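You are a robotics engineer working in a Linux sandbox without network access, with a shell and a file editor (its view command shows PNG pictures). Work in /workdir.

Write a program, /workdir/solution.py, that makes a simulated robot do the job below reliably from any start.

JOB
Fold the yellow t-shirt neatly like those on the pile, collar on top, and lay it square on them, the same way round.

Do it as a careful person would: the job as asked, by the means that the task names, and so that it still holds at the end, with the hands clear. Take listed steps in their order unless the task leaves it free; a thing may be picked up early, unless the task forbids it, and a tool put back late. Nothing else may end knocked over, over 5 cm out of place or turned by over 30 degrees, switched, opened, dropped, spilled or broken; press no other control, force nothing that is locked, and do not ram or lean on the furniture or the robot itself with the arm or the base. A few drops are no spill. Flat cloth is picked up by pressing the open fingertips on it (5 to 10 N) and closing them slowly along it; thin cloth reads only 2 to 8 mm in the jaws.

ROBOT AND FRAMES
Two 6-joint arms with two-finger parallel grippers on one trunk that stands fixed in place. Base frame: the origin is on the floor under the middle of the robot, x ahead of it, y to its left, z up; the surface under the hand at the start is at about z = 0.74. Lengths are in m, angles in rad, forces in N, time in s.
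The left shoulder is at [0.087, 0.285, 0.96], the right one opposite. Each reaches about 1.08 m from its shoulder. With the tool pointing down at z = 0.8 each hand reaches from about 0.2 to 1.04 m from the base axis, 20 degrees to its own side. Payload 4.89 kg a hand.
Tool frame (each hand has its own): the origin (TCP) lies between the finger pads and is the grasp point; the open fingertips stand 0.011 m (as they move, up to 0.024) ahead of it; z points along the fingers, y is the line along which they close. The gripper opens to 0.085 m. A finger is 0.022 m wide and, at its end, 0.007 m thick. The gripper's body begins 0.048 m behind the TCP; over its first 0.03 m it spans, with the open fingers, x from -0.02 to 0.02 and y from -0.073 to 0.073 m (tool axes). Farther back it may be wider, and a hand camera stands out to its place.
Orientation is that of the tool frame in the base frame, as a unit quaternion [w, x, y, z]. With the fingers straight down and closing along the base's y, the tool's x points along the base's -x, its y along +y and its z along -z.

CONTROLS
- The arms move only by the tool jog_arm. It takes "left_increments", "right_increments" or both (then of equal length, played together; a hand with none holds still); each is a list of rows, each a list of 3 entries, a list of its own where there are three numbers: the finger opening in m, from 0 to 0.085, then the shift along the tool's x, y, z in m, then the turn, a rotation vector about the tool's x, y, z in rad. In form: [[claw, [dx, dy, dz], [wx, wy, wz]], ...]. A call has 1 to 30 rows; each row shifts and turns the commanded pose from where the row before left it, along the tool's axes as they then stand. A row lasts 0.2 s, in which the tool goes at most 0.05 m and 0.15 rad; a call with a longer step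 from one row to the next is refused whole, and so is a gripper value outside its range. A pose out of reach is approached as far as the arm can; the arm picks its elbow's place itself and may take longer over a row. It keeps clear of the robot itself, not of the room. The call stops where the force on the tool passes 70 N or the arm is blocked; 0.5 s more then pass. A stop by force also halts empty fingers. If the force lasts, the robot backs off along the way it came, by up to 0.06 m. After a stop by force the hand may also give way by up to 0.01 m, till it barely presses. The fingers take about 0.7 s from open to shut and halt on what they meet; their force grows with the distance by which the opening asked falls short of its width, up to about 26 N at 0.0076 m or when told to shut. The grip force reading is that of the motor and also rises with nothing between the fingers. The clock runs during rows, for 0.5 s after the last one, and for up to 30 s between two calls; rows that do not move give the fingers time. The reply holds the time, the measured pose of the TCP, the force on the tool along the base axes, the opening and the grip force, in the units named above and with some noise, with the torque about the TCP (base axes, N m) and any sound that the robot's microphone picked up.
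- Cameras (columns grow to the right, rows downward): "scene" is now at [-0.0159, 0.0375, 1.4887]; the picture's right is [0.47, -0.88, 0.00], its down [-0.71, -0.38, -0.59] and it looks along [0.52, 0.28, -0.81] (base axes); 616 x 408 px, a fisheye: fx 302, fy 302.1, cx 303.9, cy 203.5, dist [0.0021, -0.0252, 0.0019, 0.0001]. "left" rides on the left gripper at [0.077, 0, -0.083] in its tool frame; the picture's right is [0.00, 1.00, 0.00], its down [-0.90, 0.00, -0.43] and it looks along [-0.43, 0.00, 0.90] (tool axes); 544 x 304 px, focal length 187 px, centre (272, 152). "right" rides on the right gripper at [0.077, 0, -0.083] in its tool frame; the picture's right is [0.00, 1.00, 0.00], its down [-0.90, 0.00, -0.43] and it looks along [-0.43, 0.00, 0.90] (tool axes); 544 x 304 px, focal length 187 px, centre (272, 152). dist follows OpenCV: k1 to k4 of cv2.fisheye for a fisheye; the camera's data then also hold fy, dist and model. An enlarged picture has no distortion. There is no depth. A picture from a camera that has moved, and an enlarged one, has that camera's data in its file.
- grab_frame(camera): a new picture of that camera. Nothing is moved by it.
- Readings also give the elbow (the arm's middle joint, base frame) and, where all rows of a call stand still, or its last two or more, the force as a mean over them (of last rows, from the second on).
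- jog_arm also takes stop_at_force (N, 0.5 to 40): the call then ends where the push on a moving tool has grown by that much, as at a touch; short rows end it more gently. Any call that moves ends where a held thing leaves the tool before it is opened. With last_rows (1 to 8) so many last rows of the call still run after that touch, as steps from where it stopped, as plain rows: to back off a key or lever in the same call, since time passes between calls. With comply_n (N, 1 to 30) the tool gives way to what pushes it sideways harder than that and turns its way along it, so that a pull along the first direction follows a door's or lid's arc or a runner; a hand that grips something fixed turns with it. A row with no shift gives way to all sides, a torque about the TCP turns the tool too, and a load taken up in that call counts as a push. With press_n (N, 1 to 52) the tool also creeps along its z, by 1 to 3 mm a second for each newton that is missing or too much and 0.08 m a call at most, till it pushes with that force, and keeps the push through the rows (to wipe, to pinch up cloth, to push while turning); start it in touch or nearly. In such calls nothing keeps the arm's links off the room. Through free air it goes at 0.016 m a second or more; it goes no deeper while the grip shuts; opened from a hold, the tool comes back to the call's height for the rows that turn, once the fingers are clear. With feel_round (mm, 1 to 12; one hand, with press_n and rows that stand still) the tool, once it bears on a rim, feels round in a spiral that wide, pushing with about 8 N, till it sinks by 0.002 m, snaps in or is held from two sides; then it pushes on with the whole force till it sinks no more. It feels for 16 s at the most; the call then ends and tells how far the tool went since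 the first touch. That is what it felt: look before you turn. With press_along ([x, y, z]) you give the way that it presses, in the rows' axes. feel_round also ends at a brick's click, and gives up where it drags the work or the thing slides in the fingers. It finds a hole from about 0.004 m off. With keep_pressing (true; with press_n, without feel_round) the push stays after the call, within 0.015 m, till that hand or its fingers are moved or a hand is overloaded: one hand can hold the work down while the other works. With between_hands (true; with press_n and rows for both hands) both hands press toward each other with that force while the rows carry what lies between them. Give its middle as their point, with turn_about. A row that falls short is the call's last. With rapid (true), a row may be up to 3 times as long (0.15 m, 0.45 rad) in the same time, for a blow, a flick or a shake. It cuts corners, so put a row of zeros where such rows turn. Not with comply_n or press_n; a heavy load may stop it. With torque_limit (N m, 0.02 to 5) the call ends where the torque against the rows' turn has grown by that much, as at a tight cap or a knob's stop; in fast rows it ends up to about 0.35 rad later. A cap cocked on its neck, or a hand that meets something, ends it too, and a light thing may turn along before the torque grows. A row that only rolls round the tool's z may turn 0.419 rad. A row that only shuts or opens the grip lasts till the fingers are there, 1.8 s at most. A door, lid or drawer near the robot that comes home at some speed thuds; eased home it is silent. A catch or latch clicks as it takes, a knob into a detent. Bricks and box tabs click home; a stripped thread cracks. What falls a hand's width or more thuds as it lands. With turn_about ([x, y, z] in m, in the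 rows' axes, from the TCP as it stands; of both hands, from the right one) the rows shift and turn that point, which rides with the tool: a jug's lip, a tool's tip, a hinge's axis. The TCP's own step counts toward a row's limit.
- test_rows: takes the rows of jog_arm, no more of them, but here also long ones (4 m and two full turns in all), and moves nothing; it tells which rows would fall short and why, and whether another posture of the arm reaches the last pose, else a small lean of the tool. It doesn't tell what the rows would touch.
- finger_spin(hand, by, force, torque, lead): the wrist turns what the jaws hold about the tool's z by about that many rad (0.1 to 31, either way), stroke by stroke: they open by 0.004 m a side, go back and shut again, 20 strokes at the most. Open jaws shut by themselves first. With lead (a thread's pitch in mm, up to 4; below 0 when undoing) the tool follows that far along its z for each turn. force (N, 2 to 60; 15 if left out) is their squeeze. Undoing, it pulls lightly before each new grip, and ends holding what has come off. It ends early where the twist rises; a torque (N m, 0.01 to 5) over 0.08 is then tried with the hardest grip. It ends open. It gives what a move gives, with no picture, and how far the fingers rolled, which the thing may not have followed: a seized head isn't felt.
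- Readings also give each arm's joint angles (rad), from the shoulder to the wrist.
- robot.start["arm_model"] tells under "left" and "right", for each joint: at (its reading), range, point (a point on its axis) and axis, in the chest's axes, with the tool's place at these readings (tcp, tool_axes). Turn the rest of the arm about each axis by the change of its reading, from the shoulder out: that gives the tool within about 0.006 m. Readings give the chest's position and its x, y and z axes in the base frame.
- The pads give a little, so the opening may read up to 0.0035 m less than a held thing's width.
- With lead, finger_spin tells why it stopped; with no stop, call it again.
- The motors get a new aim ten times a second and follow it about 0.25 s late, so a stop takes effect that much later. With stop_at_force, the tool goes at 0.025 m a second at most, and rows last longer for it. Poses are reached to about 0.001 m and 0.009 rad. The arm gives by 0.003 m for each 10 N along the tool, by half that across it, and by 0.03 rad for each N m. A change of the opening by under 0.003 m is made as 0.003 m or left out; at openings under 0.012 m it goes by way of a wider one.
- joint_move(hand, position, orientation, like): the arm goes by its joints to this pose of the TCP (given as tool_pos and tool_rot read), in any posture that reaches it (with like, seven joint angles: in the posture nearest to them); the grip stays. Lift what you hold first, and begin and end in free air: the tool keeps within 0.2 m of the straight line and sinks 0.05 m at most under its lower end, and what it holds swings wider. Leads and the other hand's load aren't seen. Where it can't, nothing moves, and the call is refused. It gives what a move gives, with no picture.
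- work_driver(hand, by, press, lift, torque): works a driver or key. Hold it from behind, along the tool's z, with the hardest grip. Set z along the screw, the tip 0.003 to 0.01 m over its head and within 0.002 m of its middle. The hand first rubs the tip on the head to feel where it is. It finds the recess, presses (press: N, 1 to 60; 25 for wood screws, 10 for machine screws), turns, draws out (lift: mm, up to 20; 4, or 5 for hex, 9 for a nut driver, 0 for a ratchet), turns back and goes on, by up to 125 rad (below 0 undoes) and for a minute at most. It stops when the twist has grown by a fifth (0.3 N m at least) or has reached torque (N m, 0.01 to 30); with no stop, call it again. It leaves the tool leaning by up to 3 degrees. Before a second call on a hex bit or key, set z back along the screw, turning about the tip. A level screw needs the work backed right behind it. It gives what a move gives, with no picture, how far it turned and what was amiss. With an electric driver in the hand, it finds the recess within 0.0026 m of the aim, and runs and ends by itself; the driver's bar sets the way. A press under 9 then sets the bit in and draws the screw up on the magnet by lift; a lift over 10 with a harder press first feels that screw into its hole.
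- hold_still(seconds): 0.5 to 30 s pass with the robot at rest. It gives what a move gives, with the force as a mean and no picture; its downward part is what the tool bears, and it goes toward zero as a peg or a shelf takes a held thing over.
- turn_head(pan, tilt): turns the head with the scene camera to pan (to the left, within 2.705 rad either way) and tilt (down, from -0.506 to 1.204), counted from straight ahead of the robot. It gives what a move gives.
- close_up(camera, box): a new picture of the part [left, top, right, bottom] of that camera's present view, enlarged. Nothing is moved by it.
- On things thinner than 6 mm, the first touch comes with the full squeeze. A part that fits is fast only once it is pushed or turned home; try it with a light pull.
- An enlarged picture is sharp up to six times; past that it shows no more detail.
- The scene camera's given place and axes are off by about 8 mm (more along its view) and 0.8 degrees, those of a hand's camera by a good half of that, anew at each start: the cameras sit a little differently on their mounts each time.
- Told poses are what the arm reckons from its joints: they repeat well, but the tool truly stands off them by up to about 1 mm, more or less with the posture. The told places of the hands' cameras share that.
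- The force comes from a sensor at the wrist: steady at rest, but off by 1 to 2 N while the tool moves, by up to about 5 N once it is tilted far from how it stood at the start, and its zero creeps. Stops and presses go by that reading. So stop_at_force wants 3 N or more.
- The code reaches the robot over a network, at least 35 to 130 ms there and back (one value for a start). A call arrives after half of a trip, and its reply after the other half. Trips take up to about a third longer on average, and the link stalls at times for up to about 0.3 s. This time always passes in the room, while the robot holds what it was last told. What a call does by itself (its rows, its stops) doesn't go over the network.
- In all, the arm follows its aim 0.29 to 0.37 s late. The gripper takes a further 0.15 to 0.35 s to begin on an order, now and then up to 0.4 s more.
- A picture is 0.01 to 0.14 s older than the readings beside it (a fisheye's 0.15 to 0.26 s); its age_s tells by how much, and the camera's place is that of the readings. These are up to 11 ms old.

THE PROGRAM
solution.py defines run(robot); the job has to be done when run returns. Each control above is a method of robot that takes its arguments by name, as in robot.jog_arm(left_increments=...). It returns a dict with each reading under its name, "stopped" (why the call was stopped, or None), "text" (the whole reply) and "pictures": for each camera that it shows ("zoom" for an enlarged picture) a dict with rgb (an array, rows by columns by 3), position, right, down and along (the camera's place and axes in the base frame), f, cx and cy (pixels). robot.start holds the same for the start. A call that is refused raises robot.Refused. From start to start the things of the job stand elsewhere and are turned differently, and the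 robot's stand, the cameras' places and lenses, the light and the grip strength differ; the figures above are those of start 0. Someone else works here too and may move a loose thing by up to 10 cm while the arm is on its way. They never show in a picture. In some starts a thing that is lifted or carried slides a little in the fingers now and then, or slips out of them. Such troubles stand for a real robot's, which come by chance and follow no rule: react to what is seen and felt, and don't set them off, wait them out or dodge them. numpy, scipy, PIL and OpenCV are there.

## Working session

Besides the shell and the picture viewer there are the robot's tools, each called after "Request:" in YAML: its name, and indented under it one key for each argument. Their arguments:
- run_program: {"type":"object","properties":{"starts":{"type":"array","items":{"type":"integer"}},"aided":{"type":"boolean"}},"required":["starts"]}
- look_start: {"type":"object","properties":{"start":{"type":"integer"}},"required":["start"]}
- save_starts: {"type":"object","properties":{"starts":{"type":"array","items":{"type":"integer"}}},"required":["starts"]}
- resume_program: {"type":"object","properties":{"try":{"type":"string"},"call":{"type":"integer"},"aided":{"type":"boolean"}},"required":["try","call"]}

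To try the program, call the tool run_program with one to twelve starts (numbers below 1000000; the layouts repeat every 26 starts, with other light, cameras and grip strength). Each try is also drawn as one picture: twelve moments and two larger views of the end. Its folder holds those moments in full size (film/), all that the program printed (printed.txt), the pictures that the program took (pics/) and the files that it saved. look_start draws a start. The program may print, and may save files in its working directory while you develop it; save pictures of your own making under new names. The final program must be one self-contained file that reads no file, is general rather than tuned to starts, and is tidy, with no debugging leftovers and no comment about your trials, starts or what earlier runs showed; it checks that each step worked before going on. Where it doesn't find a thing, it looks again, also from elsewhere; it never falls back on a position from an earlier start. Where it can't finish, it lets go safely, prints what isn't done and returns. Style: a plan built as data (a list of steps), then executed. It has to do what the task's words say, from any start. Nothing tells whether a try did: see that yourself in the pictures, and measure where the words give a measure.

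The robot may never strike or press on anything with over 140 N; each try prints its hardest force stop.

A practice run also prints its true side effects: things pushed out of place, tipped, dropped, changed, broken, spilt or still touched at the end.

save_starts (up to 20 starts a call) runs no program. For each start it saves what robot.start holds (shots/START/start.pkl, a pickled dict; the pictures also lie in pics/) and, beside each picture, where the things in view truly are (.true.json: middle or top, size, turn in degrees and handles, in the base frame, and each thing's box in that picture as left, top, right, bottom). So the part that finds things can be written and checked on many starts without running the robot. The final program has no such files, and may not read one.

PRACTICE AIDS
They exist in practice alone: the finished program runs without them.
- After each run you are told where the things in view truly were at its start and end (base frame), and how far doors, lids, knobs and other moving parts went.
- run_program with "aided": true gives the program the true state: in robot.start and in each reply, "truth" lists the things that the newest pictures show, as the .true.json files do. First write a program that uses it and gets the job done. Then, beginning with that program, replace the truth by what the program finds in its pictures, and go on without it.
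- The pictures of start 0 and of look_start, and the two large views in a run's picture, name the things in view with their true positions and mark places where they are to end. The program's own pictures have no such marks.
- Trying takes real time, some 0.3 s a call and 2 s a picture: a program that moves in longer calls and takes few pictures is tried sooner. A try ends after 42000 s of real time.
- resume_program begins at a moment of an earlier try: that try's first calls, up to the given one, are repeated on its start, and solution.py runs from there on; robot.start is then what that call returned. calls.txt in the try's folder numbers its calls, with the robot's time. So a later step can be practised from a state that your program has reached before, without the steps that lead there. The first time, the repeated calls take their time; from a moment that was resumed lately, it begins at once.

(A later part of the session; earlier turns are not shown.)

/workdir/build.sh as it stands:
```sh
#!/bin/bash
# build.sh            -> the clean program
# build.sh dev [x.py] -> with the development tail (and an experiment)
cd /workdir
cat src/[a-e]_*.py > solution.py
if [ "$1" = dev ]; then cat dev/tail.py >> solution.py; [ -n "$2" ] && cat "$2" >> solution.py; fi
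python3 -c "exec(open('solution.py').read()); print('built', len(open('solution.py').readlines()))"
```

```bash
cd /workdir; cat src/b_vision.py; cat src/c_shirt.py
```

```text
# ---------------------------------------------------------------- pictures

SPACING = 0.002


def project(picture, points):
    """Column and row at which a picture shows these points."""
    x, y, z = np.moveaxis((points - picture["position"]) @ camera_axes(picture).T, -1, 0)
    if picture.get("model") == "fisheye":
        radius = np.hypot(x, y) + 1e-9
        angle = np.minimum(np.arctan2(radius, z), 1.5)
        scale = angle * np.polyval([*picture["dist"][::-1], 1], angle ** 2) / radius
    else:
        scale = 1 / np.maximum(z, 1e-3)
    return picture["cx"] + picture["f"] * scale * x, picture["cy"] + picture.get("fy", picture["f"]) * scale * y


def camera_axes(picture):
    return np.array([picture[axis] for axis in ("right", "down", "along")])


def mount_error(picture, tcp, axes, opening):
    """How far a hand's camera is from its told place, along its own axes, by where it sees the dark finger pads."""
    shade = np.log(cv2.GaussianBlur(picture["rgb"].astype(np.float32).sum(2), (0, 0), 0.6) + 30)
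    rim = np.vstack([[[0.008 * s, 0.011, 0, 1], [-0.011, 0.011 * s - 0.004, -1, 0]]
                     for s in np.linspace(-1, 1, 7)])  # x and z on a pad's rim, and the way out of it

    def shade_at(margin, shifts):
        pads = [np.insert(rim[:, :2] + margin * rim[:, 2:], 1, side * opening / 2, axis=1) for side in (1, -1)]
        points = tcp + np.vstack(pads) @ axes.T - (shifts @ camera_axes(picture))[:, None]
        return map_coordinates(shade, project(picture, points)[::-1], order=1)

    best = np.zeros(3)
    for step, count, margin, least in ((0.002, 12, 0.003, 0.55), (0.0004, 10, 0.001, 0.3)):
        shifts = best + step * np.array(list(itertools.product(range(-count, count + 1), repeat=3)))
        contrast = np.tanh(shade_at(margin, shifts) - shade_at(-margin, shifts)).mean(1)
        if contrast.max() < least:
            return None
        best = shifts[np.argmax(contrast)]
    return best


def grown(mask, cells):
    """The mask grown by so many cells, or shrunk by a negative number."""
    if cells < 0:
        return ~grown(~mask, -cells)
    return cv2.distanceTransform((~mask).astype(np.uint8), cv2.DIST_L2, cv2.DIST_MASK_PRECISE) <= cells


def border(mask):
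    """The outer border of the mask's largest patch, anticlockwise, as columns and rows."""
    contours, _ = cv2.findContours(mask.astype(np.uint8), cv2.RETR_EXTERNAL, cv2.CHAIN_APPROX_NONE)
    if not contours:
        return np.zeros((0, 2), np.int32)
    return max(contours, key=cv2.contourArea)[::-1, 0]


def largest_patch(mask, convex=False):
    """The mask's largest patch with its holes filled."""
    patch, cells = np.zeros(mask.shape, np.uint8), border(mask)
    if len(cells):
        cv2.fillPoly(patch, [cv2.convexHull(cells.copy()) if convex else cells.copy()], 1)
    return patch > 0


class Map:
    """Pictures redrawn as one view from straight above; columns run along x and rows along y."""

    def __init__(self, pictures, centre, half, height=0.004, cell=0.0015):
        self.pictures, self.height, self.cell = pictures, height, cell
        self.corner = np.asarray(centre, float) - half
        ticks = np.arange(0, 2 * half, cell)
        self.xy = self.corner + np.dstack(np.meshgrid(ticks, ticks))
        points = np.dstack([self.xy, np.full(self.xy.shape[:2], TABLE_Z + height)])
        total, weights = np.zeros(points.shape, np.float32), np.zeros(points.shape[:2], np.float32)
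        for picture in pictures:
            column, row = (a.astype(np.float32) for a in project(picture, points))
            rows, columns = picture["rgb"].shape[:2]
            margin = np.minimum(np.minimum(column, columns - 1 - column), np.minimum(row, rows - 1 - row))
            weight = (np.maximum(margin, 0) / 100) ** 4
            total += weight[..., None] * cv2.remap(picture["rgb"], column, row, cv2.INTER_CUBIC)
            weights += weight
        self.seen = weights > 0
        self.rgb = total / np.maximum(weights, 1e-20)[..., None]
        red, green, blue = np.moveaxis(cv2.GaussianBlur(self.rgb, (0, 0), 0.7), 2, 0)
        self.yellow = (green - blue > 0.28 * green + 2) & (green > 0.62 * red)
        self.red = (red > 1.5 * green + 5) & (red > 1.4 * blue)
        blueness = (blue + 1) / (abs(red) + 1)
        blueness /= np.percentile(blueness[self.seen], 92).clip(1.0, 1.6) if self.seen.any() else 1  # the table's is 1
        self.blue = (blueness > 0.84) & (blue > 50)
        self.pale = ~self.yellow & (blueness > 0.55) & (blueness < 0.84) & (red > 90)

    def at(self, layer, xy):
        """What a layer holds at these places; beyond the map, what it holds at its rim."""
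        cells = np.round((np.asarray(xy) - self.corner) / self.cell).astype(int).clip(0, len(layer) - 1)
        return layer[cells[..., 1], cells[..., 0]]

    def grown(self, mask, distance):
        return grown(mask, distance / self.cell)

    def area(self, mask):
        return mask.sum() * self.cell ** 2

    def seams(self, cloth):
        """Thin dark lines on the cloth, from 0 (none) to 1 (plain)."""
        shade = np.log(np.maximum(self.rgb[..., 0] + self.rgb[..., 1], 0) + 5)
        xx, yy, xy = (gaussian_filter(shade, 0.0016 / self.cell, order) for order in ((0, 2), (2, 0), (1, 1)))
        valley = (xx + yy) / 2 + np.hypot((xx - yy) / 2, xy)
        inner = self.grown(cloth, -0.004)
        grain = np.median(abs(xx - yy)[inner]) if inner.any() else 1.0
        return maximum_filter(np.clip((valley / grain - 2.5) / 2.5, 0, 1) * inner, 3)

    def outline(self, mask):
        """The border of a patch as evenly spaced places, anticlockwise."""
        places = gaussian_filter1d(self.corner + self.cell * border(mask), 1.0, axis=0, mode="wrap")
        places = np.vstack([places, places[:1]])
        run = np.r_[0, np.cumsum(np.linalg.norm(np.diff(places, axis=0), axis=1))]
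        return np.column_stack([np.interp(np.arange(0, run[-1], SPACING), run, c) for c in places.T])


class Room:
    """The table top, the heap and the pile, from a wide view."""

    def __init__(self, pictures):
        self.map = view = Map(pictures, [0.8, 0.0], 1.2, height=0.0, cell=0.005)
        blue = view.grown(view.grown(view.blue & (view.xy[..., 0] > 0.15), -0.02), 0.02)
        labels = cv2.connectedComponents(blue.astype(np.uint8))[1]
        ahead = blue & (np.linalg.norm(view.xy - [0.7, 0], axis=2) < 0.5)
        top = largest_patch(blue & (labels == np.argmax(np.bincount(labels[ahead], minlength=1))))
        self.table = largest_patch(view.grown(view.grown(top, 0.25), -0.25)) & largest_patch(top, convex=True)
        inside = view.grown(self.table, -0.015)
        shirt, pile = (largest_patch(view.grown(view.grown(mask & inside, -0.01), 0.01))
                       for mask in (view.yellow, view.red))
        self.shirt, self.pile = (self.place_of(mask, least) for mask, least in ((shirt, 0.006), (pile, 0.02)))
        self.inset = np.subtract(*(cv2.distanceTransform(mask.astype(np.uint8), cv2.DIST_L2, 5)
                                   for mask in (self.table, ~self.table))) * view.cell

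    def place_of(self, mask, least_area, height=0.04):
        if self.map.area(mask) < least_area:
            return None
        eye = np.array(self.map.pictures[0]["position"])
        return eye[:2] + (self.map.xy[mask].mean(0) - eye[:2]) * (1 - height / (eye[2] - TABLE_Z))

    def margin(self, places):
        """How far each place lies inside the table's edge."""
        return self.map.at(self.inset, places)

    def place_for(self, shape, direction):
        """The nearest place with room for a shape (its corners on one side) that points in this direction."""
        corners = Frame([0, 0], direction).place(*np.transpose([(u, side * v) for u, v in shape for side in (1, -1)]))
        middles = np.dstack(np.meshgrid(np.arange(0.58, 0.9, 0.01), np.arange(-0.3, 0.3, 0.01))).reshape(-1, 2)
        rim = middles[:, None] + corners
        room = np.minimum(self.margin(rim), np.linalg.norm(rim - self.pile, axis=-1) - 0.19).min(1)
        middle = middles[np.argmin(20 * np.maximum(0.035 - room, 0) + middles[:, 0] + 0.3 * abs(middles[:, 1]))]
        return Frame(middle, direction)


# ---------------------------------------------------------------- the shirt and the pile

LENGTH, HALF_WIDTH, SPAN = 0.43, 0.157, 0.54
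DISC_DEPTH = 0.135  # the disc of the print lies so far below the collar
ROUNDING = np.array([0.007, 0.004])  # the pile's ends and sides look this much farther in than they are
FLAT_SHAPE = [(-0.26, 0.09), (-0.215, 0.16), (0.09, 0.2), (0.22, 0.12)]  # with room beyond the hem for the last fold
WIDE_SHAPE = [(-0.16, 0.17), (0.17, 0.26)]
# A place to pinch at the outline, the way out of the cloth there, and how far it is below the shirt's end.
Grip = namedtuple("Grip", "place outward drop")


def neckline(view, seams, frame, half_width, depths):
    """How plainly the two arcs of a front neckline show below the frame's origin, from 0 to 1."""
    sweep = np.linspace(-0.9, 0.9, 41)
    best = 0.0
    for depth, skew, power in itertools.product(depths, np.linspace(-0.012, 0.012, 7), (2, 2.6)):
        sag = 1 - abs(sweep) ** power
        arcs = [frame.place(-(depth + rib) * sag, (half_width + 0.8 * rib) * sweep + skew * sag) for rib in (0, 0.015)]
        best = max(best, view.at(seams, np.vstack(arcs)).mean())
    return best


def straight_line(x, y):
    """Slope and offset of the line that most of these points follow."""
    first, second = np.triu_indices(len(x), max(len(x) // 4, 1))
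    slope = np.median((y[second] - y[first]) / (x[second] - x[first]))
    return slope, np.median(y - slope * x)


class Collar:
    """A hollow of the outline between two corners, and the log odds that it is the collar."""

    def __init__(self, shirt, right, left):
        view, outline, count = shirt.view, shirt.outline, len(shirt.outline)
        self.shirt, self.ends = shirt, {1: left, -1: right}
        chord = outline[left] - outline[right]
        width = np.linalg.norm(chord)
        self.frame = Frame((outline[left] + outline[right]) / 2, -left_of(chord))
        hollow = (right + np.arange((left - right) % count + 1)) % count
        middle = hollow[len(hollow) // 6:-(len(hollow) // 6)]
        rib = max(view.at(shirt.seams, outline[middle] - depth * shirt.normals[middle]).mean()
                  for depth in np.arange(0.011, 0.0175, 0.001))
        u, v = self.frame.measure(outline[hollow])
        arc = 1 - (2 * v / width) ** 2
        depth = -(u @ arc) / (arc @ arc)
        roughness = np.sqrt(np.mean((u + depth * arc) ** 2))
        shoulders = -self.frame.measure(outline[[(left + 15) % count, right - 15]])[0]
        u, v = self.frame.measure(view.xy)
        printed = (shirt.disc & (abs(u + DISC_DEPTH) < 0.05) & (abs(v) < 0.05)).any()
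        self.face_up = printed or neckline(view, shirt.seams, self.frame, width / 2, np.arange(0.04, 0.075, 0.003)) > 0.46
        self.odds = (6.7 * rib + 1.5 * printed + 180 * min(depth, 0.014) - 1060 * roughness
                     - 80 * abs(width - 0.102) - 34 * abs(shoulders - 0.022).sum() - 3.4)

    def free_grip(self):
        """A grip beside the collar, on the side away from the shirt's bulk."""
        side = -1 if self.frame.measure(self.shirt.middle)[1] > 0 else 1
        return Grip(*self.shirt.edge_pinch(self.ends[side] + side * round(0.025 / SPACING), 0.012), 0.0)

    def depth(self):
        """How far the cloth reaches below the collar."""
        return self.shirt.extent(Frame(self.frame.origin, self.frame.v), 1, [0.0], 0.05)[0]

    def shoulder_grips(self):
        """Grips on either side, as far out as the outline runs on like a shoulder."""
        grips = []
        for side, end in self.ends.items():
            runs = np.arange(0.03, 0.101, SPACING)
            indices = (end + side * np.round(runs / SPACING).astype(int)) % len(self.shirt.outline)
            u, v = self.frame.measure(self.shirt.outline[indices])
            astray = (abs(u + 0.011 + 0.38 * runs) > 0.01 + 0.15 * runs) | (side * v < 0.04 + 0.6 * runs)
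            best = max(np.argmax(np.append(astray, True)) - 7, 0)
            grips.append(Grip(*self.shirt.edge_pinch(indices[best], 0.012), runs[best] / 2))
        return grips


class Shirt:
    """The shirt as one view from above shows it."""

    def __init__(self, view, mask):
        self.view, self.mask, self.area = view, mask, view.area(mask)
        self.cells = view.xy[mask]
        self.middle = self.cells.mean(0)
        self.seams = view.seams(mask & view.yellow)
        self.disc = view.grown(view.pale & largest_patch(mask, convex=True), -0.007)  # of the print on its chest
        self.outline = view.outline(mask)
        tangents = np.roll(self.outline, -5, 0) - np.roll(self.outline, 5, 0)
        self.normals = -left_of(tangents.T).T / np.maximum(np.linalg.norm(tangents, axis=1), 1e-9)[:, None]

    def flaps(self):
        """What sticks out of the shirt, as tip and outward direction, the largest first."""
        view = self.view
        bulk = view.grown(view.grown(self.mask, -0.04), 0.04)
        if not bulk.any():
            bulk = view.grown(self.mask, -0.015)
        reach = cv2.distanceTransform((~bulk).astype(np.uint8), cv2.DIST_L2, 5) * view.cell
        count, labels = cv2.connectedComponents((self.mask & (reach > 0.003)).astype(np.uint8))
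        found = []
        for label in range(1, count):
            flap = labels == label
            tip = view.xy[flap & (reach > reach[flap].max() - 0.003)].mean(0)
            found.append((reach[flap].sum(), tip))
        return [(tip, self.outward_at(tip)) for _, tip in sorted(found, key=lambda flap: -flap[0])]

    def ends(self, axis):
        """The two places of the outline that lie farthest apart, above all along this axis."""
        places = self.outline[::2]
        apart = places[:, None] - places
        spans = np.linalg.norm(apart, axis=2) + 0.5 * abs(apart @ axis)
        return places[list(np.unravel_index(np.argmax(spans), spans.shape))]

    def side_corner(self, ends):
        """The tip that stands farthest off the line between the ends, and its outward direction."""
        tip = self.outline[np.argmax(abs(Frame(ends[0], ends[1] - ends[0]).measure(self.outline)[1]))]
        return tip, self.outward_at(tip)

    def outward_at(self, tip):
        return unit(tip - self.cells[np.linalg.norm(self.cells - tip, axis=1) < 0.05].mean(0))

    def hollows(self):
        """Pairs of outline indices: two corners, a collar's width apart, with a hollow between them."""
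        outline, count = self.outline, len(self.outline)
        before, after = outline - np.roll(outline, 4, 0), np.roll(outline, -4, 0) - outline
        bend = wrap(bearing(after.T) - bearing(before.T))
        corners = np.flatnonzero((bend > 0.25) & (bend == maximum_filter1d(bend, 7, mode="wrap")))
        for first, second in itertools.permutations(corners, 2):
            steps, chord = (second - first) % count, outline[second] - outline[first]
            width = np.linalg.norm(chord)
            if 0.07 < width < 0.125 and steps * SPACING < 1.5 * width:
                depth = (outline[(first + np.arange(steps)) % count] - outline[first]) @ left_of(chord / width)
                if depth.min() > -0.004 and 0.004 < depth.max() < 0.04:
                    yield first, second

    def collar(self, expected=None):
        """The collar, if it lies free at the outline; the nearer to where it is expected, the poorer a likeness will do."""
        def odds(collar):
            if expected is None:
                return collar.odds
            return collar.odds + np.interp(np.linalg.norm(collar.frame.origin - expected), [0.04, 0.06, 0.15], [3, 0, -3])

        best = max((Collar(self, *ends) for ends in self.hollows()), key=odds, default=None)
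        return best if best and odds(best) > -1 else None

    def edge_pinch(self, index, inset):
        """The place a little inside the outline at this index, and the outward direction there."""
        index %= len(self.outline)
        return self.outline[index] - inset * self.normals[index], self.normals[index]

    def extent(self, frame, side, stations, band=0.005):
        """How far the cloth reaches to one side of the frame's axis at each station along it."""
        u, v = frame.measure(self.cells)
        return np.array([np.max(side * v[abs(u - station) < band], initial=-1.0) for station in stations])

    def side_edge(self, frame, side, stations):
        """The straight line that one side mostly follows, as slope and offset in the frame."""
        return straight_line(stations, side * self.extent(frame, side, stations))


class Spread:
    """How nearly the shirt lies like a flat one; top is the middle of its top edge and points away from the hem."""

    def __init__(self, shirt, top):
        self.shirt = shirt
        u, v = top.measure(shirt.outline)
        self.corners = corners = [shirt.outline[np.argmax(side * v - u)] for side in (1, -1)]
        hem, across = np.mean(corners, 0), corners[0] - corners[1]
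        self.frame = frame = Frame(hem, top.origin - hem)
        self.length = np.linalg.norm(top.origin - hem)
        self.hem_width = np.linalg.norm(across)
        self.skew = abs(unit(across) @ frame.u)
        self.tilt = abs(top.v @ frame.u)
        self.body = {side: shirt.extent(frame, side, np.arange(0.03, 0.24, 0.01)).min() for side in (1, -1)}
        self.sleeve = {side: shirt.extent(frame, side, np.arange(0.26, 0.42, 0.01)).max() for side in (1, -1)}
        ends = Frame(hem, frame.v)
        self.shoulder = {side: self.length - shirt.extent(ends, -1, [0.105 * side])[0] for side in (1, -1)}
        u, v = frame.measure(shirt.view.xy)
        panel = (abs(v) < 0.085) & (u > 0.04) & (u < self.length - 0.05)
        self.creases = np.mean(shirt.seams[panel] > 0.9) if panel.any() else 1.0
        self.drawn_out = self.length > 0.37 and self.hem_width > 0.06 and self.skew < 0.45 and shirt.area > 0.07
        self.hem_free = self.length > 0.22 and 0.22 < self.hem_width < 0.35 and self.skew < 0.4 and shirt.area > 0.075

    def flaw(self):
        """The worst departure from lying flat; up to 1 is good enough to fold."""
        return max(abs(self.length - LENGTH) / 0.027,
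                   (2 * HALF_WIDTH - self.hem_width) / 0.035, self.skew / 0.1, self.tilt / 0.15,
                   (HALF_WIDTH - min(self.body.values())) / 0.025, max(self.shoulder.values()) / 0.045,
                   self.creases / 0.04)

    def top_grips(self):
        """Grips on the top edge: on a sleeve where that lies out, else on the shoulder."""
        u, v = self.frame.measure(self.shirt.outline)
        grips = []
        for side in (1, -1):
            lateral, drop = (0.18, 0.065) if self.sleeve[side] > HALF_WIDTH + 0.03 else (0.135, 0.05)
            index = np.argmin(abs(side * v - lateral) + 3 * np.maximum(self.length - u - drop, 0))
            grips.append(Grip(*self.shirt.edge_pinch(index, 0.012), np.clip(self.length - u[index], 0, drop)))
        return grips

    def hem_grips(self):
        """Grips on the hem, a finger's width from its corners."""
        across = unit(self.corners[0] - self.corners[1])
        places = [corner - side * 0.02 * across for corner, side in zip(self.corners, (1, -1))]
        nearest = [self.shirt.outline[np.argmin(np.linalg.norm(self.shirt.outline - place, axis=1))] for place in places]
        return [Grip(place - 0.012 * left_of(across), left_of(across), -0.02) for place in nearest]


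class Pack:
    """The folded shirt as a rectangle; its frame lies in its middle and points away from its print, to its collar."""

    def __init__(self, shirt):
        view, hull = shirt.view, cv2.convexHull(shirt.outline.astype(np.float32))[:, 0]
        if not shirt.disc.any():
            raise Trouble("the front of the shirt is not on top")
        printed = view.xy[view.grown(largest_patch(shirt.mask, convex=True) & ~view.yellow, -0.007)].mean(0)
        centre, _, angle = cv2.minAreaRect(hull)
        frame = Frame(centre, max(along(np.radians(angle + np.arange(0, 360, 90))).T, key=lambda way: way @ (centre - printed)))
        for _ in range(2):
            u = frame.measure(hull)[0]
            fold, collar = u.min(), u.max()
            stations = np.linspace(fold + 0.03, collar - 0.045, 15)
            (slope, left), (other_slope, right) = (shirt.side_edge(frame, side, stations) for side in (1, -1))
            frame = Frame(frame.place((fold + collar) / 2, (left + right) / 2), frame.u + (slope + other_slope) / 2 * frame.v)
        self.frame, self.length, self.width = frame, collar - fold, left - right
        u, v = frame.measure(hull)
        self.sticking_out = abs(v).max() - self.width / 2
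        self.fill = cv2.contourArea(hull) / (np.ptp(u) * np.ptp(v))
        disc, self.off_centre = frame.measure(np.median(view.xy[shirt.disc], 0))
        self.beyond_collar = self.length / 2 - disc - DISC_DEPTH

    def flaw(self, pile):
        """The worst departure from a shirt of the pile; up to 1 is neat."""
        return max(*abs([self.length, self.width] - pile.size) / 0.019, self.sticking_out / 0.015, (1 - self.fill) / 0.18,
                   abs(self.off_centre) / 0.02, abs(self.beyond_collar) / 0.03)

    def misfit(self, pile):
        """How far its edges are, at the worst, from those of the pile."""
        signs = np.array([[1, 1], [1, -1], [-1, -1], [-1, 1]])
        corners = self.frame.place(*(signs * [self.length / 2, self.width / 2]).T)
        return abs(np.transpose(pile.frame.measure(corners)) - signs * pile.size / 2).max()


class Pile:
    """The folded shirt on top of the pile; its frame points from its middle to its collar."""

    def __init__(self, pictures, near, top=None):
        self.top = top or self.height_by_parallax(pictures, near)
        view = Map(pictures[-1:], near, 0.3, self.top - 0.008)
        mask = self.patch(view, near)
        if view.area(mask) < 0.025 or (mask & view.grown(~view.seen, 0.005)).any():
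            raise Trouble("the pile is not in full view")
        centre, sides, angle = cv2.minAreaRect(view.outline(mask).astype(np.float32))
        self.width, self.length = sorted(sides)
        self.size = [self.length, self.width] + 2 * ROUNDING
        axis = along(np.radians(angle + 90 * (sides[1] > sides[0])))
        seams = view.seams(mask)

        def likeness(way):
            return max(neckline(view, seams, Frame(centre + (self.length / 2 - setback) * way, way), half_width,
                                np.arange(0.03, 0.07, 0.003)) for setback in (0, 0.008) for half_width in (0.04, 0.045, 0.05))

        self.frame = Frame(centre, max((axis, -axis), key=likeness))

    def distance(self, places):
        """How far the nearest of these places lies outside its edges."""
        u, v = self.frame.measure(places)
        return np.min(np.maximum(abs(u) - self.length / 2, abs(v) - self.width / 2))

    @staticmethod
    def patch(view, near):
        red = view.red & view.grown(view.grown(view.blue, 0.16), -0.16) & (np.linalg.norm(view.xy - near, axis=2) < 0.27)
        return largest_patch(view.grown(view.grown(red, -0.006), 0.006))

    def height_by_parallax(self, pictures, near):
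        """The height at which the pictures agree best about where the pile is."""
        heights, misfits = np.arange(0.01, 0.12, 0.004), []
        for height in heights:
            first, second = (self.patch(Map([picture], near, 0.3, height, 0.003), near) for picture in pictures)
            misfits.append((first ^ second).sum() / max((first | second).sum(), 1))
        return heights[np.argmin(misfits)] + 0.008
```

```bash
cd /workdir; cat dev/all.py; echo ------; cat dev/end.py; echo ------; cat dev/r2.py; echo -----; cat dev/r2b.py; echo -----; cat dev/tail.py; echo; echo ----; cat dev/st.py; echo ----; cat dev/cc.py; echo ----; cat dev/t33.py; ls runs | tail -30
```

```text
"""every pack and stack look of clean runs: all.py RUN [starts]; cached in dev/cache"""
__name__='x'; exec(open('/workdir/dev/end.py').read())
import warnings; warnings.simplefilter('ignore')
def centre_of(p,z=0.75):
    rows,cols=p['rgb'].shape[:2]; ray=np.array([(cols/2-p['cx'])/p['f'],(rows/2-p['cy'])/p['f'],1])@camera_axes(p); return (p['position']+ray*(z-p['position'][2])/ray[2])[:2]
def episodes(run):
    Z=zooms(run); n=int(run.split('start')[1]); c,u=LAY[n%26][:2]; out=[]; kinds=[]
    for p in Z:
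        m=centre_of(p); v=Map([p],m,0.25,0.03,0.004); nearpile=np.linalg.norm(m-c)<0.2
        hover=np.linalg.norm(p['position']-np.r_[m,0.75])<0.36
        kinds.append('h' if hover else 'pile' if nearpile and v.area(v.yellow)<0.004 else 'stack' if nearpile else 'w')
    for i,k in enumerate(kinds):
        if k=='pile' and i>3 and i+1<len(Z) and kinds[i+1]=='w':
            j=i+2
            st=next((Z[q] for q in range(j,min(j+3,len(Z))) if kinds[q]=='stack'),None) if j<len(Z) and kinds[j]=='h' else None
            out.append((Z[i],Z[i+1],st,Z[i-3:i-1]))
    return out
def name(p): return os.path.basename(p['file']).split('_')[0]
if len(sys.argv)>1 and sys.argv[0].endswith('all.py'):
  ims=[]; S=300
  for run in sorted(glob.glob(f'runs/{sys.argv[1]}_*'),key=lambda r:int(r.split('start')[1])):
    n=int(run.split('start')[1])
    if len(sys.argv)>2 and str(n) not in sys.argv[2:]: continue
    for pp,pk,st,_ in episodes(run):
        pile=Pile([pp],centre_of(pp,0.78),0.047); fr=pile.frame; txt=f'{n} L{n%26} {name(pk)}'
        for p,h in((pk,0.016),(st,0.06)):
            if p is None: ims.append(np.zeros((S,S,3),np.uint8)); continue
            v=Map([p],centre_of(p),0.35,h); s=Shirt(v,largest_patch(v.yellow)); d=Draw(Map([p],s.middle if p is pk else fr.origin,0.17,h,0.001),S).text(f'{n}:{name(p)}',0)
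            try:
                k=Pack(s); t='L%.0f W%.0f so%.0f f%.2f oc%+.0f bc%+.0f'%(k.length*1e3,k.width*1e3,k.sticking_out*1e3,k.fill,k.off_centre*1e3,k.beyond_collar*1e3); d.text(t,16); t+=' flaw %.2f'%k.flaw(pile)
                if p is st:
                    t2='u%+.0f v%+.0f a%+.1f mis%.0f'%(*np.multiply(fr.measure(k.frame.origin),1000),np.degrees(k.frame.u@fr.v),k.misfit(pile)*1e3); d.text(t2,17); t+=' '+t2
            except Exception as e: t=str(e)
            if p is st: d.line(fr.place(np.array([1,1,-1,-1])*0.229/2,np.array([1,-1,-1,1])*0.189/2),(0,0,0),True)
            txt+=' | '+t; ims.append(d)
        print(txt)
  sheet(ims,6)
------
"""end states of a clean run: end.py RUN"""
exec(open('/workdir/dev/lib.py').read())
import pickle,types
LAY=pickle.load(open('dev/layouts.pkl','rb'))
def mounts(run):
    out={}
    for h in SIDE:
        out[h]=np.zeros(3)
        for f in sorted(glob.glob(f'{run}/pics/*_{h}.png'))[1:]:
            p=load(f); cam=camera_axes(p); T=np.array([[0,1,0],[-0.9035,0,-0.4286],[-0.4286,0,0.9035]]); axes=cam.T@T
            e=mount_error(p,p['position']-axes@[0.077,0,-0.083],axes,0.0852)
            if e is not None: out[h]=e; break
    return out
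def zooms(run,M=None,hand=None):
    M=M or mounts(run); out=[]
    for f in sorted(glob.glob(f'{run}/pics/*_zoom.png'),key=lambda f:int(os.path.basename(f).split('_')[0])):
        p=load(f); p['position']=np.array(p['position']); h=hand or ('left' if p['position'][1]>0 else 'right')
        p['position']=p['position']+M[h]@camera_axes(p); p['file']=f; out.append(p)
    return out
if __name__=='__main__':
  ims=[]
  for run in sorted(glob.glob(f'runs/{sys.argv[1]}_*'),key=lambda r:int(r.split('start')[1])):
    n=int(run.split('start')[1]); c,u=LAY[n%26][:2]; fr=Frame(c,u); p=zooms(run)[-1]
    v=Map([p],c,0.19,0.06,0.001); d=Draw(v,440).text(n,0)
    d.line(fr.place(np.array([1,1,-1,-1])*0.229/2,np.array([1,-1,-1,1])*0.189/2),(0,0,0),True)
    try:
        v=Map([p],c,0.3,0.06); s=Shirt(v,largest_patch(v.yellow)); k=Pack(s); pile=types.SimpleNamespace(frame=fr,size=np.array([0.229,0.189]))
        U,V=fr.measure(s.outline)
        t='u%+.0f v%+.0f a%+.1f L%.0f W%.0f so%.0f'%(*np.multiply(fr.measure(k.frame.origin),1000),np.degrees(k.frame.u@fr.v),k.length*1000,k.width*1000,k.sticking_out*1000)
        t2='edges %+.0f %+.0f | %+.0f %+.0f mis %.0f'%(1000*U.min()+114.5,1000*U.max()-114.5,1000*V.min()+94.5,1000*V.max()-94.5,1000*k.misfit(pile))
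        d.text(t,1).text(t2,26); print(n,t,t2)
    except Exception as e: print(n,e)
    ims.append(d)
  sheet(ims,4)
------
sys.path.insert(0, '/workdir/dev')
from geo import load
def restore(job, run, k):
    """the job's state after the look at the pack in picture k of a clean run"""
    run = f'/workdir/runs/{run}_start{START()}'; M = {}
    for h in SIDE:
        M[h] = np.zeros(3)
        for f in sorted(glob.glob(f'{run}/pics/*_{h}.png'))[1:]:
            p = load(f); axes = camera_axes(p).T @ np.array([[0, 1, 0], [-0.9035, 0, -0.4286], [-0.4286, 0, 0.9035]])
            e = mount_error(p, p['position'] - axes @ [0.077, 0, -0.083], axes, 0.0852)
            if e is not None: M[h] = e; break
    job.mount = M; Z = {}
    for f in glob.glob(f'{run}/pics/*_zoom.png'): Z[int(os.path.basename(f).split('_')[0])] = f
    ks = sorted(Z)
    def pic(i):
        p = load(Z[i]); p['position'] = np.array(p['position']); p['position'] = p['position'] + M['left' if p['position'][1] > 0 else 'right'] @ camera_axes(p); return p
    job.room = Room([load(sorted(glob.glob(run + '/pics/*_scene.png'))[1])])
    pile = Pile([pic(ks[0]), pic(ks[1])], job.room.pile)
    job.work = job.room.place_for(FLAT_SHAPE, [-1 if pile.frame.u[0] > 0 else 1, 0])
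    job.take_pile(Pile([pic(ks[ks.index(k) - 1])], pile.frame.origin, pile.top))
    v = Map([pic(k)], job.work.origin, 0.48, 0.016); job.shirt = Shirt(v, largest_patch(v.yellow)); job.pack = Pack(job.shirt)
def red(robot):
    t = robot.truth.get('folded red t-shirt'); return t and (t['centre'], t['yaw'], t['tilt'])
def check(job):
    NOW[0] = 'check_stack'
    try: job.check_stack()
    except Trouble as t: print(t)
    print('red', red(job.robot), 'tee', job.robot.tee and job.robot.tee['corners'])
def stepped(robot, job, chunk=2, first=0.36):
    arms, pile = job.arms, job.pile; hand = nearer_hand(pile.frame.origin)
    path = best_tow_path(hand, job.pack, pile, job.far_side(), job.room); job.swerve = final_swerve(arms, hand, *path, pile)
    rest = job.take_hold(job.choose([tow_onto_pile(arms, hand, *path, job.swerve, pile)], [hand], 0.025))[hand]
    robot.turn_head(pan=float(bearing(pile.frame.origin)), tilt=0.7)
    i = int(np.argmax(np.linalg.norm(rest[:, :2] - path[0][-1], axis=1) < first)); arms.move({hand: rest[:i]})
    while i < len(rest):
        arms.move({hand: rest[i:i + chunk]}); i += chunk
        shot(robot, 'tow', np.r_[(pile.frame.origin + arms.at[hand][:2]) / 2 + 0.05 * pile.frame.u, 0.78], 0.3)
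        print(i, arms.at[hand], arms.reply[hand + '_wrist_force'], red(robot))
exec(open('/workdir/dev/r2b.py').read())
-----
def main(robot):
    job = Job(robot); restore(job, '044', 118); stepped(robot, job); check(job)
-----


# ================================================================ development only
import glob, json, os, pickle, re, sys, time, traceback
np.set_printoptions(precision=3, suppress=True, linewidth=200)
exec(open('/workdir/dev/draw.py').read())
T0 = time.time()
def log(*a):
    with open('log.txt', 'a') as f: print(f'[{time.time()-T0:5.0f}]', *a, file=f)
def START(): return int(re.search(r'start(\d+)', os.getcwd()).group(1))
_print = print
def print(*a, **k):
    _print(*a, **k)
    if 'file' not in k: log('PRINT', *a)
class Spy:
    def __init__(s, r): s.r = r; s.start = r.start; s.Refused = r.Refused; s.tee = None; s.truth = {}; s.n = 0; s.see(r.start)
    def see(s, rep):
        for t in rep.get('truth') or []:
            s.truth[t['name']] = t
            if 'yellow' in t['name']: s.tee = t
    def __getattr__(s, n):
        f = getattr(s.r, n)
        def g(**k):
            rep = f(**k); s.see(rep); s.n += 1
            if n in ('jog_arm', 'hold_still'):
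                log(f"  #{s.n} t={rep.get('time_s')}", *[f"{h[0]}:{np.array(rep.get(h+'_tool_pos'))} F{rep.get(h+'_wrist_force')} w{rep.get(h+'_grip_width')}" for h in SIDE], rep['stopped'] or '')
            return rep
        return g
NS = [0]; NOW = ['']
def save(name, im):
    NS[0] += 1; cv2.imwrite(f'v{NS[0]:02d}_{name}.png', np.ascontiguousarray(getattr(im, 'im', im)[..., ::-1]))
def shot(robot, name, P, half=0.22, cam='scene'):
    p = robot.grab_frame(camera=cam)['pictures'][cam]; u = project(p, np.array(P)); H, W = p['rgb'].shape[:2]
    k = half*p['f']/np.linalg.norm(np.array(P)-p['position'])
    box = [max(0, u[0]-k), max(0, u[1]-k), min(W, u[0]+k), min(H, u[1]+k)]
    if box[2]-box[0] < 10 or box[3]-box[1] < 10: save(name, p['rgb']); return p
    z = robot.close_up(camera=cam, box=[int(b) for b in box])['pictures']['zoom']; save(name, z['rgb']); return z
def wrap_method(cls, name, after=None, before=None):
    f = getattr(cls, name)
    def g(self, *a, **k):
        if before: before(self, *a, **k)
        r = f(self, *a, **k)
        if after:
            try: after(self, r, *a, **k)
            except Exception: log(traceback.format_exc())
        return r
    setattr(cls, name, g)
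def after_look(job, shirt, *a, **k):
    with open(f'look{NS[0]+1:02d}_{NOW[0]}.pkl', 'wb') as f:
        pickle.dump(dict(pictures=shirt.view.pictures, middle=shirt.middle, args=a, tee=job.robot.tee, frame=job.frame and (job.frame.origin, job.frame.u), length=job.length,
                         pile=job.pile and (job.pile.frame.origin, job.pile.frame.u, job.pile.length, job.pile.width, job.pile.top), work=job.work and (job.work.origin, job.work.u), n=job.robot.n), f)
    v = Map(shirt.view.pictures, shirt.middle, 0.32, shirt.view.height); d = Draw(v, 560).grid().text(f'call {job.robot.n}')
    if job.robot.tee:
        for j, p in enumerate(job.robot.tee['own_corners']): d.dot(p, r=1, t=j)
        d.dot(job.robot.tee['neck'], (0, 0, 255), 2)
    save(NOW[0], d); log('LOOK', NS[0], 'call', job.robot.n, 'area', round(shirt.area, 3), job.robot.tee)
def after_pile(job, *a):
    p = job.pile; v = Map(p.pictures[-1:], p.frame.origin, 0.2, p.top - 0.008)
    d = Draw(v, 560).grid().line(p.frame.place(np.array([1, 1, -1, -1])*p.length/2, np.array([1, -1, -1, 1])*p.width/2), (0, 0, 0), True).line([p.frame.origin, p.frame.place(0.04)], (0, 0, 0))
    with open(f'pile{NS[0]+1:02d}.pkl', 'wb') as f: pickle.dump(dict(pictures=p.pictures, near=job.room.pile, work=job.work and (job.work.origin, job.work.u), shirt=job.room.shirt, truth=job.robot.truth), f)
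    save('pile', d); log('PILE', p.frame.origin, p.frame.u, round(p.length, 3), round(p.width, 3), round(p.top, 3), {k: t for k, t in job.robot.truth.items() if 'yellow' not in k})
def show(x):
    return {k: (round(float(v), 3) if np.isscalar(v) else {s: np.round(q, 3).tolist() for s, q in v.items()} if isinstance(v, dict) else (v.origin, v.u) if isinstance(v, Frame) else '') for k, v in vars(x).items() if k not in ('shirt', 'ends')}
wrap_method(Pile, '__init__', lambda s, r, pictures, *a: setattr(s, 'pictures', pictures))
wrap_method(Job, 'see_shirt', lambda job, r, *a: r and after_look(job, r, *a))
wrap_method(Job, 'lay', lambda job, r, *a: log('LAID', r and (r.origin, r.u)), lambda job, g, o, *a: log('LAY', sys._getframe(2).f_code.co_name, g, o))
wrap_method(Job, 'take_hold', before=lambda job, o: log('PERFORM', o and {h: p[1] for h, p in o.items()}))
wrap_method(Spread, '__init__', lambda s, r, *a: log('SPREAD', show(s), 'flaw', round(s.flaw(), 2)))
wrap_method(Pack, '__init__', lambda s, r, *a: log('PACK', show(s)))
wrap_method(Pack, 'misfit', lambda s, r, p: print('Offset', np.array([*p.frame.measure(s.frame.origin), s.frame.u @ p.frame.v, s.length, s.width, s.flaw(p), r])))
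wrap_method(Shirt, 'collar', lambda s, r, *a: log('COLLAR', r and show(r)))
def traced(step):
    def action(job, *a):
        NOW[0] = step.action.__name__; log('STEP', step.purpose, 'call', job.robot.n)
        r = step.action(job, *a)
        if step.action.__name__ in ('measure_pile', 'check_pile'): after_pile(job)
        return r
    return step._replace(action=action)
PLAN = [traced(s) for s in PLAN]
_run = run
def main(robot): _run(robot)
def run(robot):
    try: main(Spy(robot))
    except Exception:
        log(traceback.format_exc()); print('EXC', traceback.format_exc().splitlines()[-1])

wrap_method(Job, 'free_collar', before=lambda job, c: log('LAY lay_by_peel'))

----
"""stack pictures: st.py run:pic ..."""
__name__='x'; exec(open('/workdir/dev/end.py').read())
ims=[]
for a in sys.argv[1:]:
    run,k=a.split(':'); run='runs/'+run; n=int(run.split('start')[1]); c,u=LAY[n%26][:2]; fr=Frame(c,u)
    Z=zooms(run); p=Z[int(k)] if int(k)<0 else [z for z in Z if int(os.path.basename(z['file']).split('_')[0])==int(k)][0]
    v=Map([p],c,0.19,0.06,0.001); d=Draw(v,460).text(a,0)
    d.line(fr.place(np.array([1,1,-1,-1])*0.229/2,np.array([1,-1,-1,1])*0.189/2),(0,0,0),True)
    try:
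        v=Map([p],c,0.3,0.06); s=Shirt(v,largest_patch(v.yellow)); k=Pack(s); pile=types.SimpleNamespace(frame=fr,size=np.array([0.229,0.189]))
        U,V=fr.measure(s.outline)
        t='u%+.0f v%+.0f a%+.1f L%.0f W%.0f so%.0f'%(*np.multiply(fr.measure(k.frame.origin),1000),np.degrees(k.frame.u@fr.v),k.length*1000,k.width*1000,k.sticking_out*1000)
        t2='edges %+.0f %+.0f | %+.0f %+.0f mis %.0f'%(1000*U.min()+114.5,1000*U.max()-114.5,1000*V.min()+94.5,1000*V.max()-94.5,1000*k.misfit(pile))
        d.text(t,1).text(t2,26); print(a,t,t2)
    except Exception as e:
        try:
            P=Pile([p],c,0.052); print(a,'pile',np.round(np.multiply(fr.measure(P.frame.origin),1000),1),np.degrees(P.frame.u@fr.v).round(1),P.length,P.width)
        except Exception as e2: print(a,e,e2)
    ims.append(d)
sheet(ims,4)
----
"""collar centring through the side folds of clean runs"""
__name__='x'; exec(open('/workdir/dev/end.py').read())
ims=[]
for run in sorted(glob.glob(f'runs/{sys.argv[1]}_*'),key=lambda r:int(r.split('start')[1])):
    n=int(run.split('start')[1]); Z=zooms(run); c,u=LAY[n%26][:2]
    high=[p for p in Z if p['position'][2]>1.08]
    # going back: stack, pack, pile, strip(2), half(2), flat(2)
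    k=len(high)-3; row=[]; out=[]
    for name in('strip','half','flat'):
        pics=high[k-2:k]; k-=2
        v=Map(pics,[0.7,0],0.5,0.007); s=Shirt(v,largest_patch(v.yellow)); way=np.array([-1.0 if u[0]>0 else 1.0,0])
        col=s.collar(s.middle+0.2*way); d=Draw(Map(pics,s.middle,0.29,0.007),230).text(n,0)
        if col:
            f=Frame(s.middle,way); st=np.arange(-0.16,0.02 if name!='strip' else 0.15,0.01)
            (a,l),(b,r)=(s.side_edge(f,sd,st) for sd in(1,-1)); cu,cv=f.measure(col.frame.origin)
            if name=='half': 
                a,l=s.side_edge(f,1,np.arange(-0.16,0.16,0.01))
            out.append('%s: L@collar %3.0f R %3.0f | w@hem %3.0f sl %+.2f %+.2f'%(name,1000*(l+a*cu-cv),1000*(cv-r-b*cu),1000*(l-r-(a-b)*0.17),a,b)); d.dot(col.frame.origin)
            d.line(f.place(np.array([-0.25,0.25]),l+a*np.array([-0.25,0.25])),(0,0,0)); d.line(f.place(np.array([-0.25,0.25]),r+b*np.array([-0.25,0.25])),(0,0,0))
        else: out.append(name+': none')
        row.append(d.im)
    print(n,' || '.join(out[::-1])); ims.append(np.hstack(row[::-1]))
sheet(ims,3)
----
exec(open('/workdir/dev/all.py').read())
for run in sorted(glob.glob('runs/044_*')):
    n=int(run.split('start')[1]); Z=zooms(run)
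    for pp,pk,st,_ in episodes(run):
        pile=Pile([pp],centre_of(pp,0.78),0.047); txt=f'{n} L{n%26} {name(pk)}'
        for p,h in((pk,0.016),(st,0.065)):
            if p is None: continue
            v=Map([p],centre_of(p),0.35,h); s=Shirt(v,largest_patch(v.yellow)); k=Pack(s); c=s.collar(k.frame.place(k.length/2))
            txt+=' | oc%+3.0f '%(k.off_centre*1e3)+('collar u%+3.0f v%+3.0f odds%5.1f'%(1e3*(k.frame.measure(c.frame.origin)[0]-k.length/2),1e3*k.frame.measure(c.frame.origin)[1],c.odds) if c else 'none'.ljust(26))
            if p is pk:
                hv=Z[[z['file'] for z in Z].index(pk['file'])+1]
                if np.linalg.norm(hv['position']-np.r_[centre_of(hv),0.75])<0.36:
                    place=corner_grip(k,k.frame,-1,0.018).origin; w=Map([hv],place,0.12,h); known=(w.yellow|w.blue)&(np.linalg.norm(w.xy-place,axis=2)<0.045); o=[]
                    plain=v.grown(v.yellow,-0.005)|v.grown(~v.yellow,-0.005); hull=largest_patch(s.mask,convex=True); 
                    for sh in([0,0],[0.02,0],[0,0.02],[-0.02,0],[0,-0.02],[0.04,0.0]):
                        k2=known&~v.at(hull&~v.grown(v.yellow,-0.01)&v.grown(hull,-0.004),w.xy+sh)
                        o.append('%.2f/%.2f'%(np.mean(w.yellow[known]!=v.at(v.yellow,w.xy[known]+sh)),np.mean(w.yellow[known&v.at(plain,w.xy+sh)]!=v.at(v.yellow,w.xy[known&v.at(plain,w.xy+sh)]+sh))))
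                    txt+=' moved '+' '.join(o[:1]+o[-3:])
            else:
                low=Map([p],pile.frame.origin,0.3,pile.top-0.012); red=low.xy[Pile.patch(low,pile.frame.origin)]
                if len(red):
                    u,w=k.frame.measure(red); out=np.maximum(abs(u)-k.length/2,abs(w)-k.width/2)
                    u,w=pile.frame.measure(red); out2=np.maximum(abs(u)-pile.length/2,abs(w)-pile.width/2)
                    txt+=' red beyond pack %.0f, beyond its place %.0f'%(1e3*np.sort(out)[-20:][0],1e3*np.sort(out2)[-20:][0])
        print(txt)
041_start293
041_start319
042_start277
042_start278
042_start280
042_start282
042_start283
042_start288
042_start294
042_start298
042_start299
042_start300
042_start305
042_start307
043_start278
044_start287
044_start290
044_start295
044_start296
044_start302
044_start310
044_start311
044_start312
044_start320
044_start326
044_start331
044_start345
045_start312
046_start312
047_start312
```

```bash
cd /workdir; ./build.sh; cat dev/lib.py; time python3 dev/t33.py
```

```text
built 1439
"""offline helpers: src/ plus loading and drawing"""
import sys,glob,json,os
sys.path.insert(0,'/workdir/dev')
for _f in sorted(glob.glob('/workdir/src/[a-y]_*.py')): exec(compile(open(_f).read(),_f,'exec'))
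from geo import load
np.set_printoptions(precision=3,suppress=True,linewidth=170)
class Draw:
    def __init__(s,view,size=500,rgb=None):
        s.v=view; s.n=size; a=(view.rgb if rgb is None else rgb).clip(0,255).astype(np.uint8)
        s.k=size/len(a); s.im=np.ascontiguousarray(cv2.resize(a.transpose(1,0,2)[::-1,::-1],(size,size),interpolation=cv2.INTER_CUBIC))
    def px(s,p):
        q=((np.asarray(p)[...,:2]-s.v.corner)/s.v.cell+0.5)*s.k
        return np.round(np.stack([s.n-q[...,1],s.n-q[...,0]],-1)-0.5).astype(np.int32)
    def dot(s,p,c=(255,0,0),r=3,t=None):
        cv2.circle(s.im,tuple(map(int,s.px(p))),r,c,-1)
        if t is not None: cv2.putText(s.im,str(t),tuple(map(int,s.px(p)+4)),0,0.45,c,1)
        return s
    def line(s,ps,c=(255,0,0),closed=False): cv2.polylines(s.im,[s.px(np.array(ps))],closed,c,1); return s
    def mask(s,m,c=(255,0,0)):
        for k in cv2.findContours(m.astype(np.uint8),cv2.RETR_LIST,cv2.CHAIN_APPROX_NONE)[0]: s.line(s.v.corner+s.v.cell*k[:,0],c,True)
        return s
    def text(s,t,row=1):
        for c,w in(((0,0,0),3),((255,255,255),1)): cv2.putText(s.im,str(t),(4,16*row+14),0,0.45,c,w)
        return s
    def grid(s,step=0.1):
        for k in range(-15,20):
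            c,r=s.px([k*step,k*step])
            if 0<=r<s.n: s.im[r,::5]=0; cv2.putText(s.im,f'{k*step:.2f}',(0,int(r)-2),0,0.33,(0,0,0),1)
            if 0<=c<s.n: s.im[::5,c]=0; cv2.putText(s.im,f'{k*step:.2f}',(int(c)+2,s.n-3),0,0.33,(0,0,0),1)
        return s
def sheet(ims,cols,name='/workdir/dev/v.png'):
    ims=[getattr(i,'im',i) for i in ims]; ims+= [np.zeros_like(ims[0])]*(-len(ims)%cols)
    cv2.imwrite(name,np.vstack([np.hstack(ims[i:i+cols]) for i in range(0,len(ims),cols)])[...,::-1])
287 L1 103 | oc -3 collar u -3 v -7 odds -2.8
287 L1 240 | oc -5 collar u -5 v -3 odds  3.6 moved 0.28/0.24 0.32/0.28 0.38/0.35 0.34/0.32 | oc -8 collar u -4 v -7 odds  2.9
290 L4 144 | oc +4 collar u -3 v +2 odds -1.7 moved 0.21/0.14 0.24/0.20 0.38/0.33 0.37/0.36 | oc -0 collar u -0 v -7 odds  3.0
295 L9 114 | oc-11 collar u -1 v-16 odds  3.3 moved 0.25/0.18 0.38/0.36 0.40/0.36 0.56/0.58 | oc-14 collar u -0 v-25 odds  1.4
295 L9 238 | oc -5 collar u -8 v -0 odds  1.8 moved 0.22/0.12 0.41/0.38 0.36/0.31 0.54/0.54 | oc -7 collar u -4 v-14 odds -1.0 red beyond pack 52, beyond its place 60
295 L9 386 | oc-10 collar u -6 v-11 odds  0.6 moved 0.20/0.08 0.49/0.46 0.30/0.25 0.59/0.66 | oc-13 collar u -2 v-15 odds  2.5
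296 L10 136 | oc -6 collar u -2 v-15 odds  3.5 moved 0.23/0.15 0.33/0.28 0.39/0.36 0.48/0.46 | oc-14 collar u -6 v-22 odds  3.2 red beyond pack -15, beyond its place -4
302 L16 125 | oc +0 collar u -9 v-10 odds  3.1 moved 0.33/0.28 0.38/0.31 0.55/0.56 0.45/0.44
302 L16 133 | oc +2 collar u -9 v-10 odds  3.0 moved 0.34/0.29 0.37/0.31 0.57/0.57 0.45/0.43 | oc -3 collar u-10 v -1 odds  1.5 red beyond pack -11, beyond its place -11
310 L24 118 | oc -6 collar u -5 v -4 odds  3.2 moved 0.22/0.16 0.20/0.18 0.32/0.27 0.42/0.42 | oc-10 collar u -2 v-11 odds  0.1
310 L24 236 | oc +5 collar u -3 v -1 odds -1.4 moved 0.19/0.16 0.27/0.23 0.29/0.24 0.42/0.41 | oc +4 collar u -1 v +3 odds  3.1
311 L25 103 | oc -4 collar u -4 v-11 odds  3.3
311 L25 257 | oc -0 collar u -5 v -6 odds  3.4 moved 0.31/0.23 0.43/0.39 0.42/0.42 0.51/0.52
311 L25 266 | oc -1 collar u -5 v -6 odds  3.9 moved 0.31/0.23 0.44/0.41 0.42/0.41 0.51/0.52 | oc +1 collar u -3 v -2 odds  4.6 red beyond pack 68, beyond its place 83
312 L0 118 | oc -1 collar u -1 v-11 odds  3.2 moved 0.13/0.05 0.28/0.24 0.35/0.31 0.37/0.36 | oc -4 collar u -1 v-14 odds -0.9 red beyond pack 40, beyond its place 38
312 L0 333 | oc +2 collar u -1 v+11 odds  1.2 moved 0.15/0.07 0.28/0.25 0.37/0.32 0.41/0.38 | oc-10 collar u-16 v-19 odds -2.0 red beyond pack 51, beyond its place 47
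320 L8 133 | oc +7 collar u -0 v+12 odds -1.5 moved 0.25/0.16 0.36/0.33 0.39/0.33 0.38/0.37 | oc -8 collar u -1 v+16 odds -3.3 red beyond pack 3, beyond its place -3
326 L14 208 | oc-11 collar u-11 v+36 odds  1.2 moved 0.23/0.17 0.21/0.12 0.40/0.36 0.43/0.42 | oc-16 collar u -6 v+32 odds  2.3
326 L14 445 | oc+14 none                       moved 0.19/0.14 0.20/0.13 0.42/0.39 0.34/0.32 | oc +6 collar u -4 v-13 odds  3.3
331 L19 118 | oc-14 collar u -4 v-11 odds  2.4 moved 0.30/0.21 0.52/0.50 0.43/0.42 0.58/0.60 | oc-27 collar u -5 v-20 odds  2.6
331 L19 279 | oc -4 collar u -2 v +2 odds  2.3 moved 0.25/0.18 0.32/0.27 0.37/0.36 0.32/0.27 | oc-18 collar u -3 v-11 odds -0.7 red beyond pack 42, beyond its place 49
331 L19 392 | oc -8 collar u -7 v +1 odds -0.2 moved 0.26/0.18 0.46/0.44 0.47/0.47 0.51/0.51 | oc-15 collar u -1 v -8 odds  0.1
345 L7 115 | oc +2 collar u -4 v -2 odds  1.0 moved 0.27/0.14 0.41/0.38 0.43/0.40 0.48/0.46 | oc -1 collar u -4 v -7 odds  3.8
real	0m21.279s
user	0m20.948s
sys	0m0.803s
```

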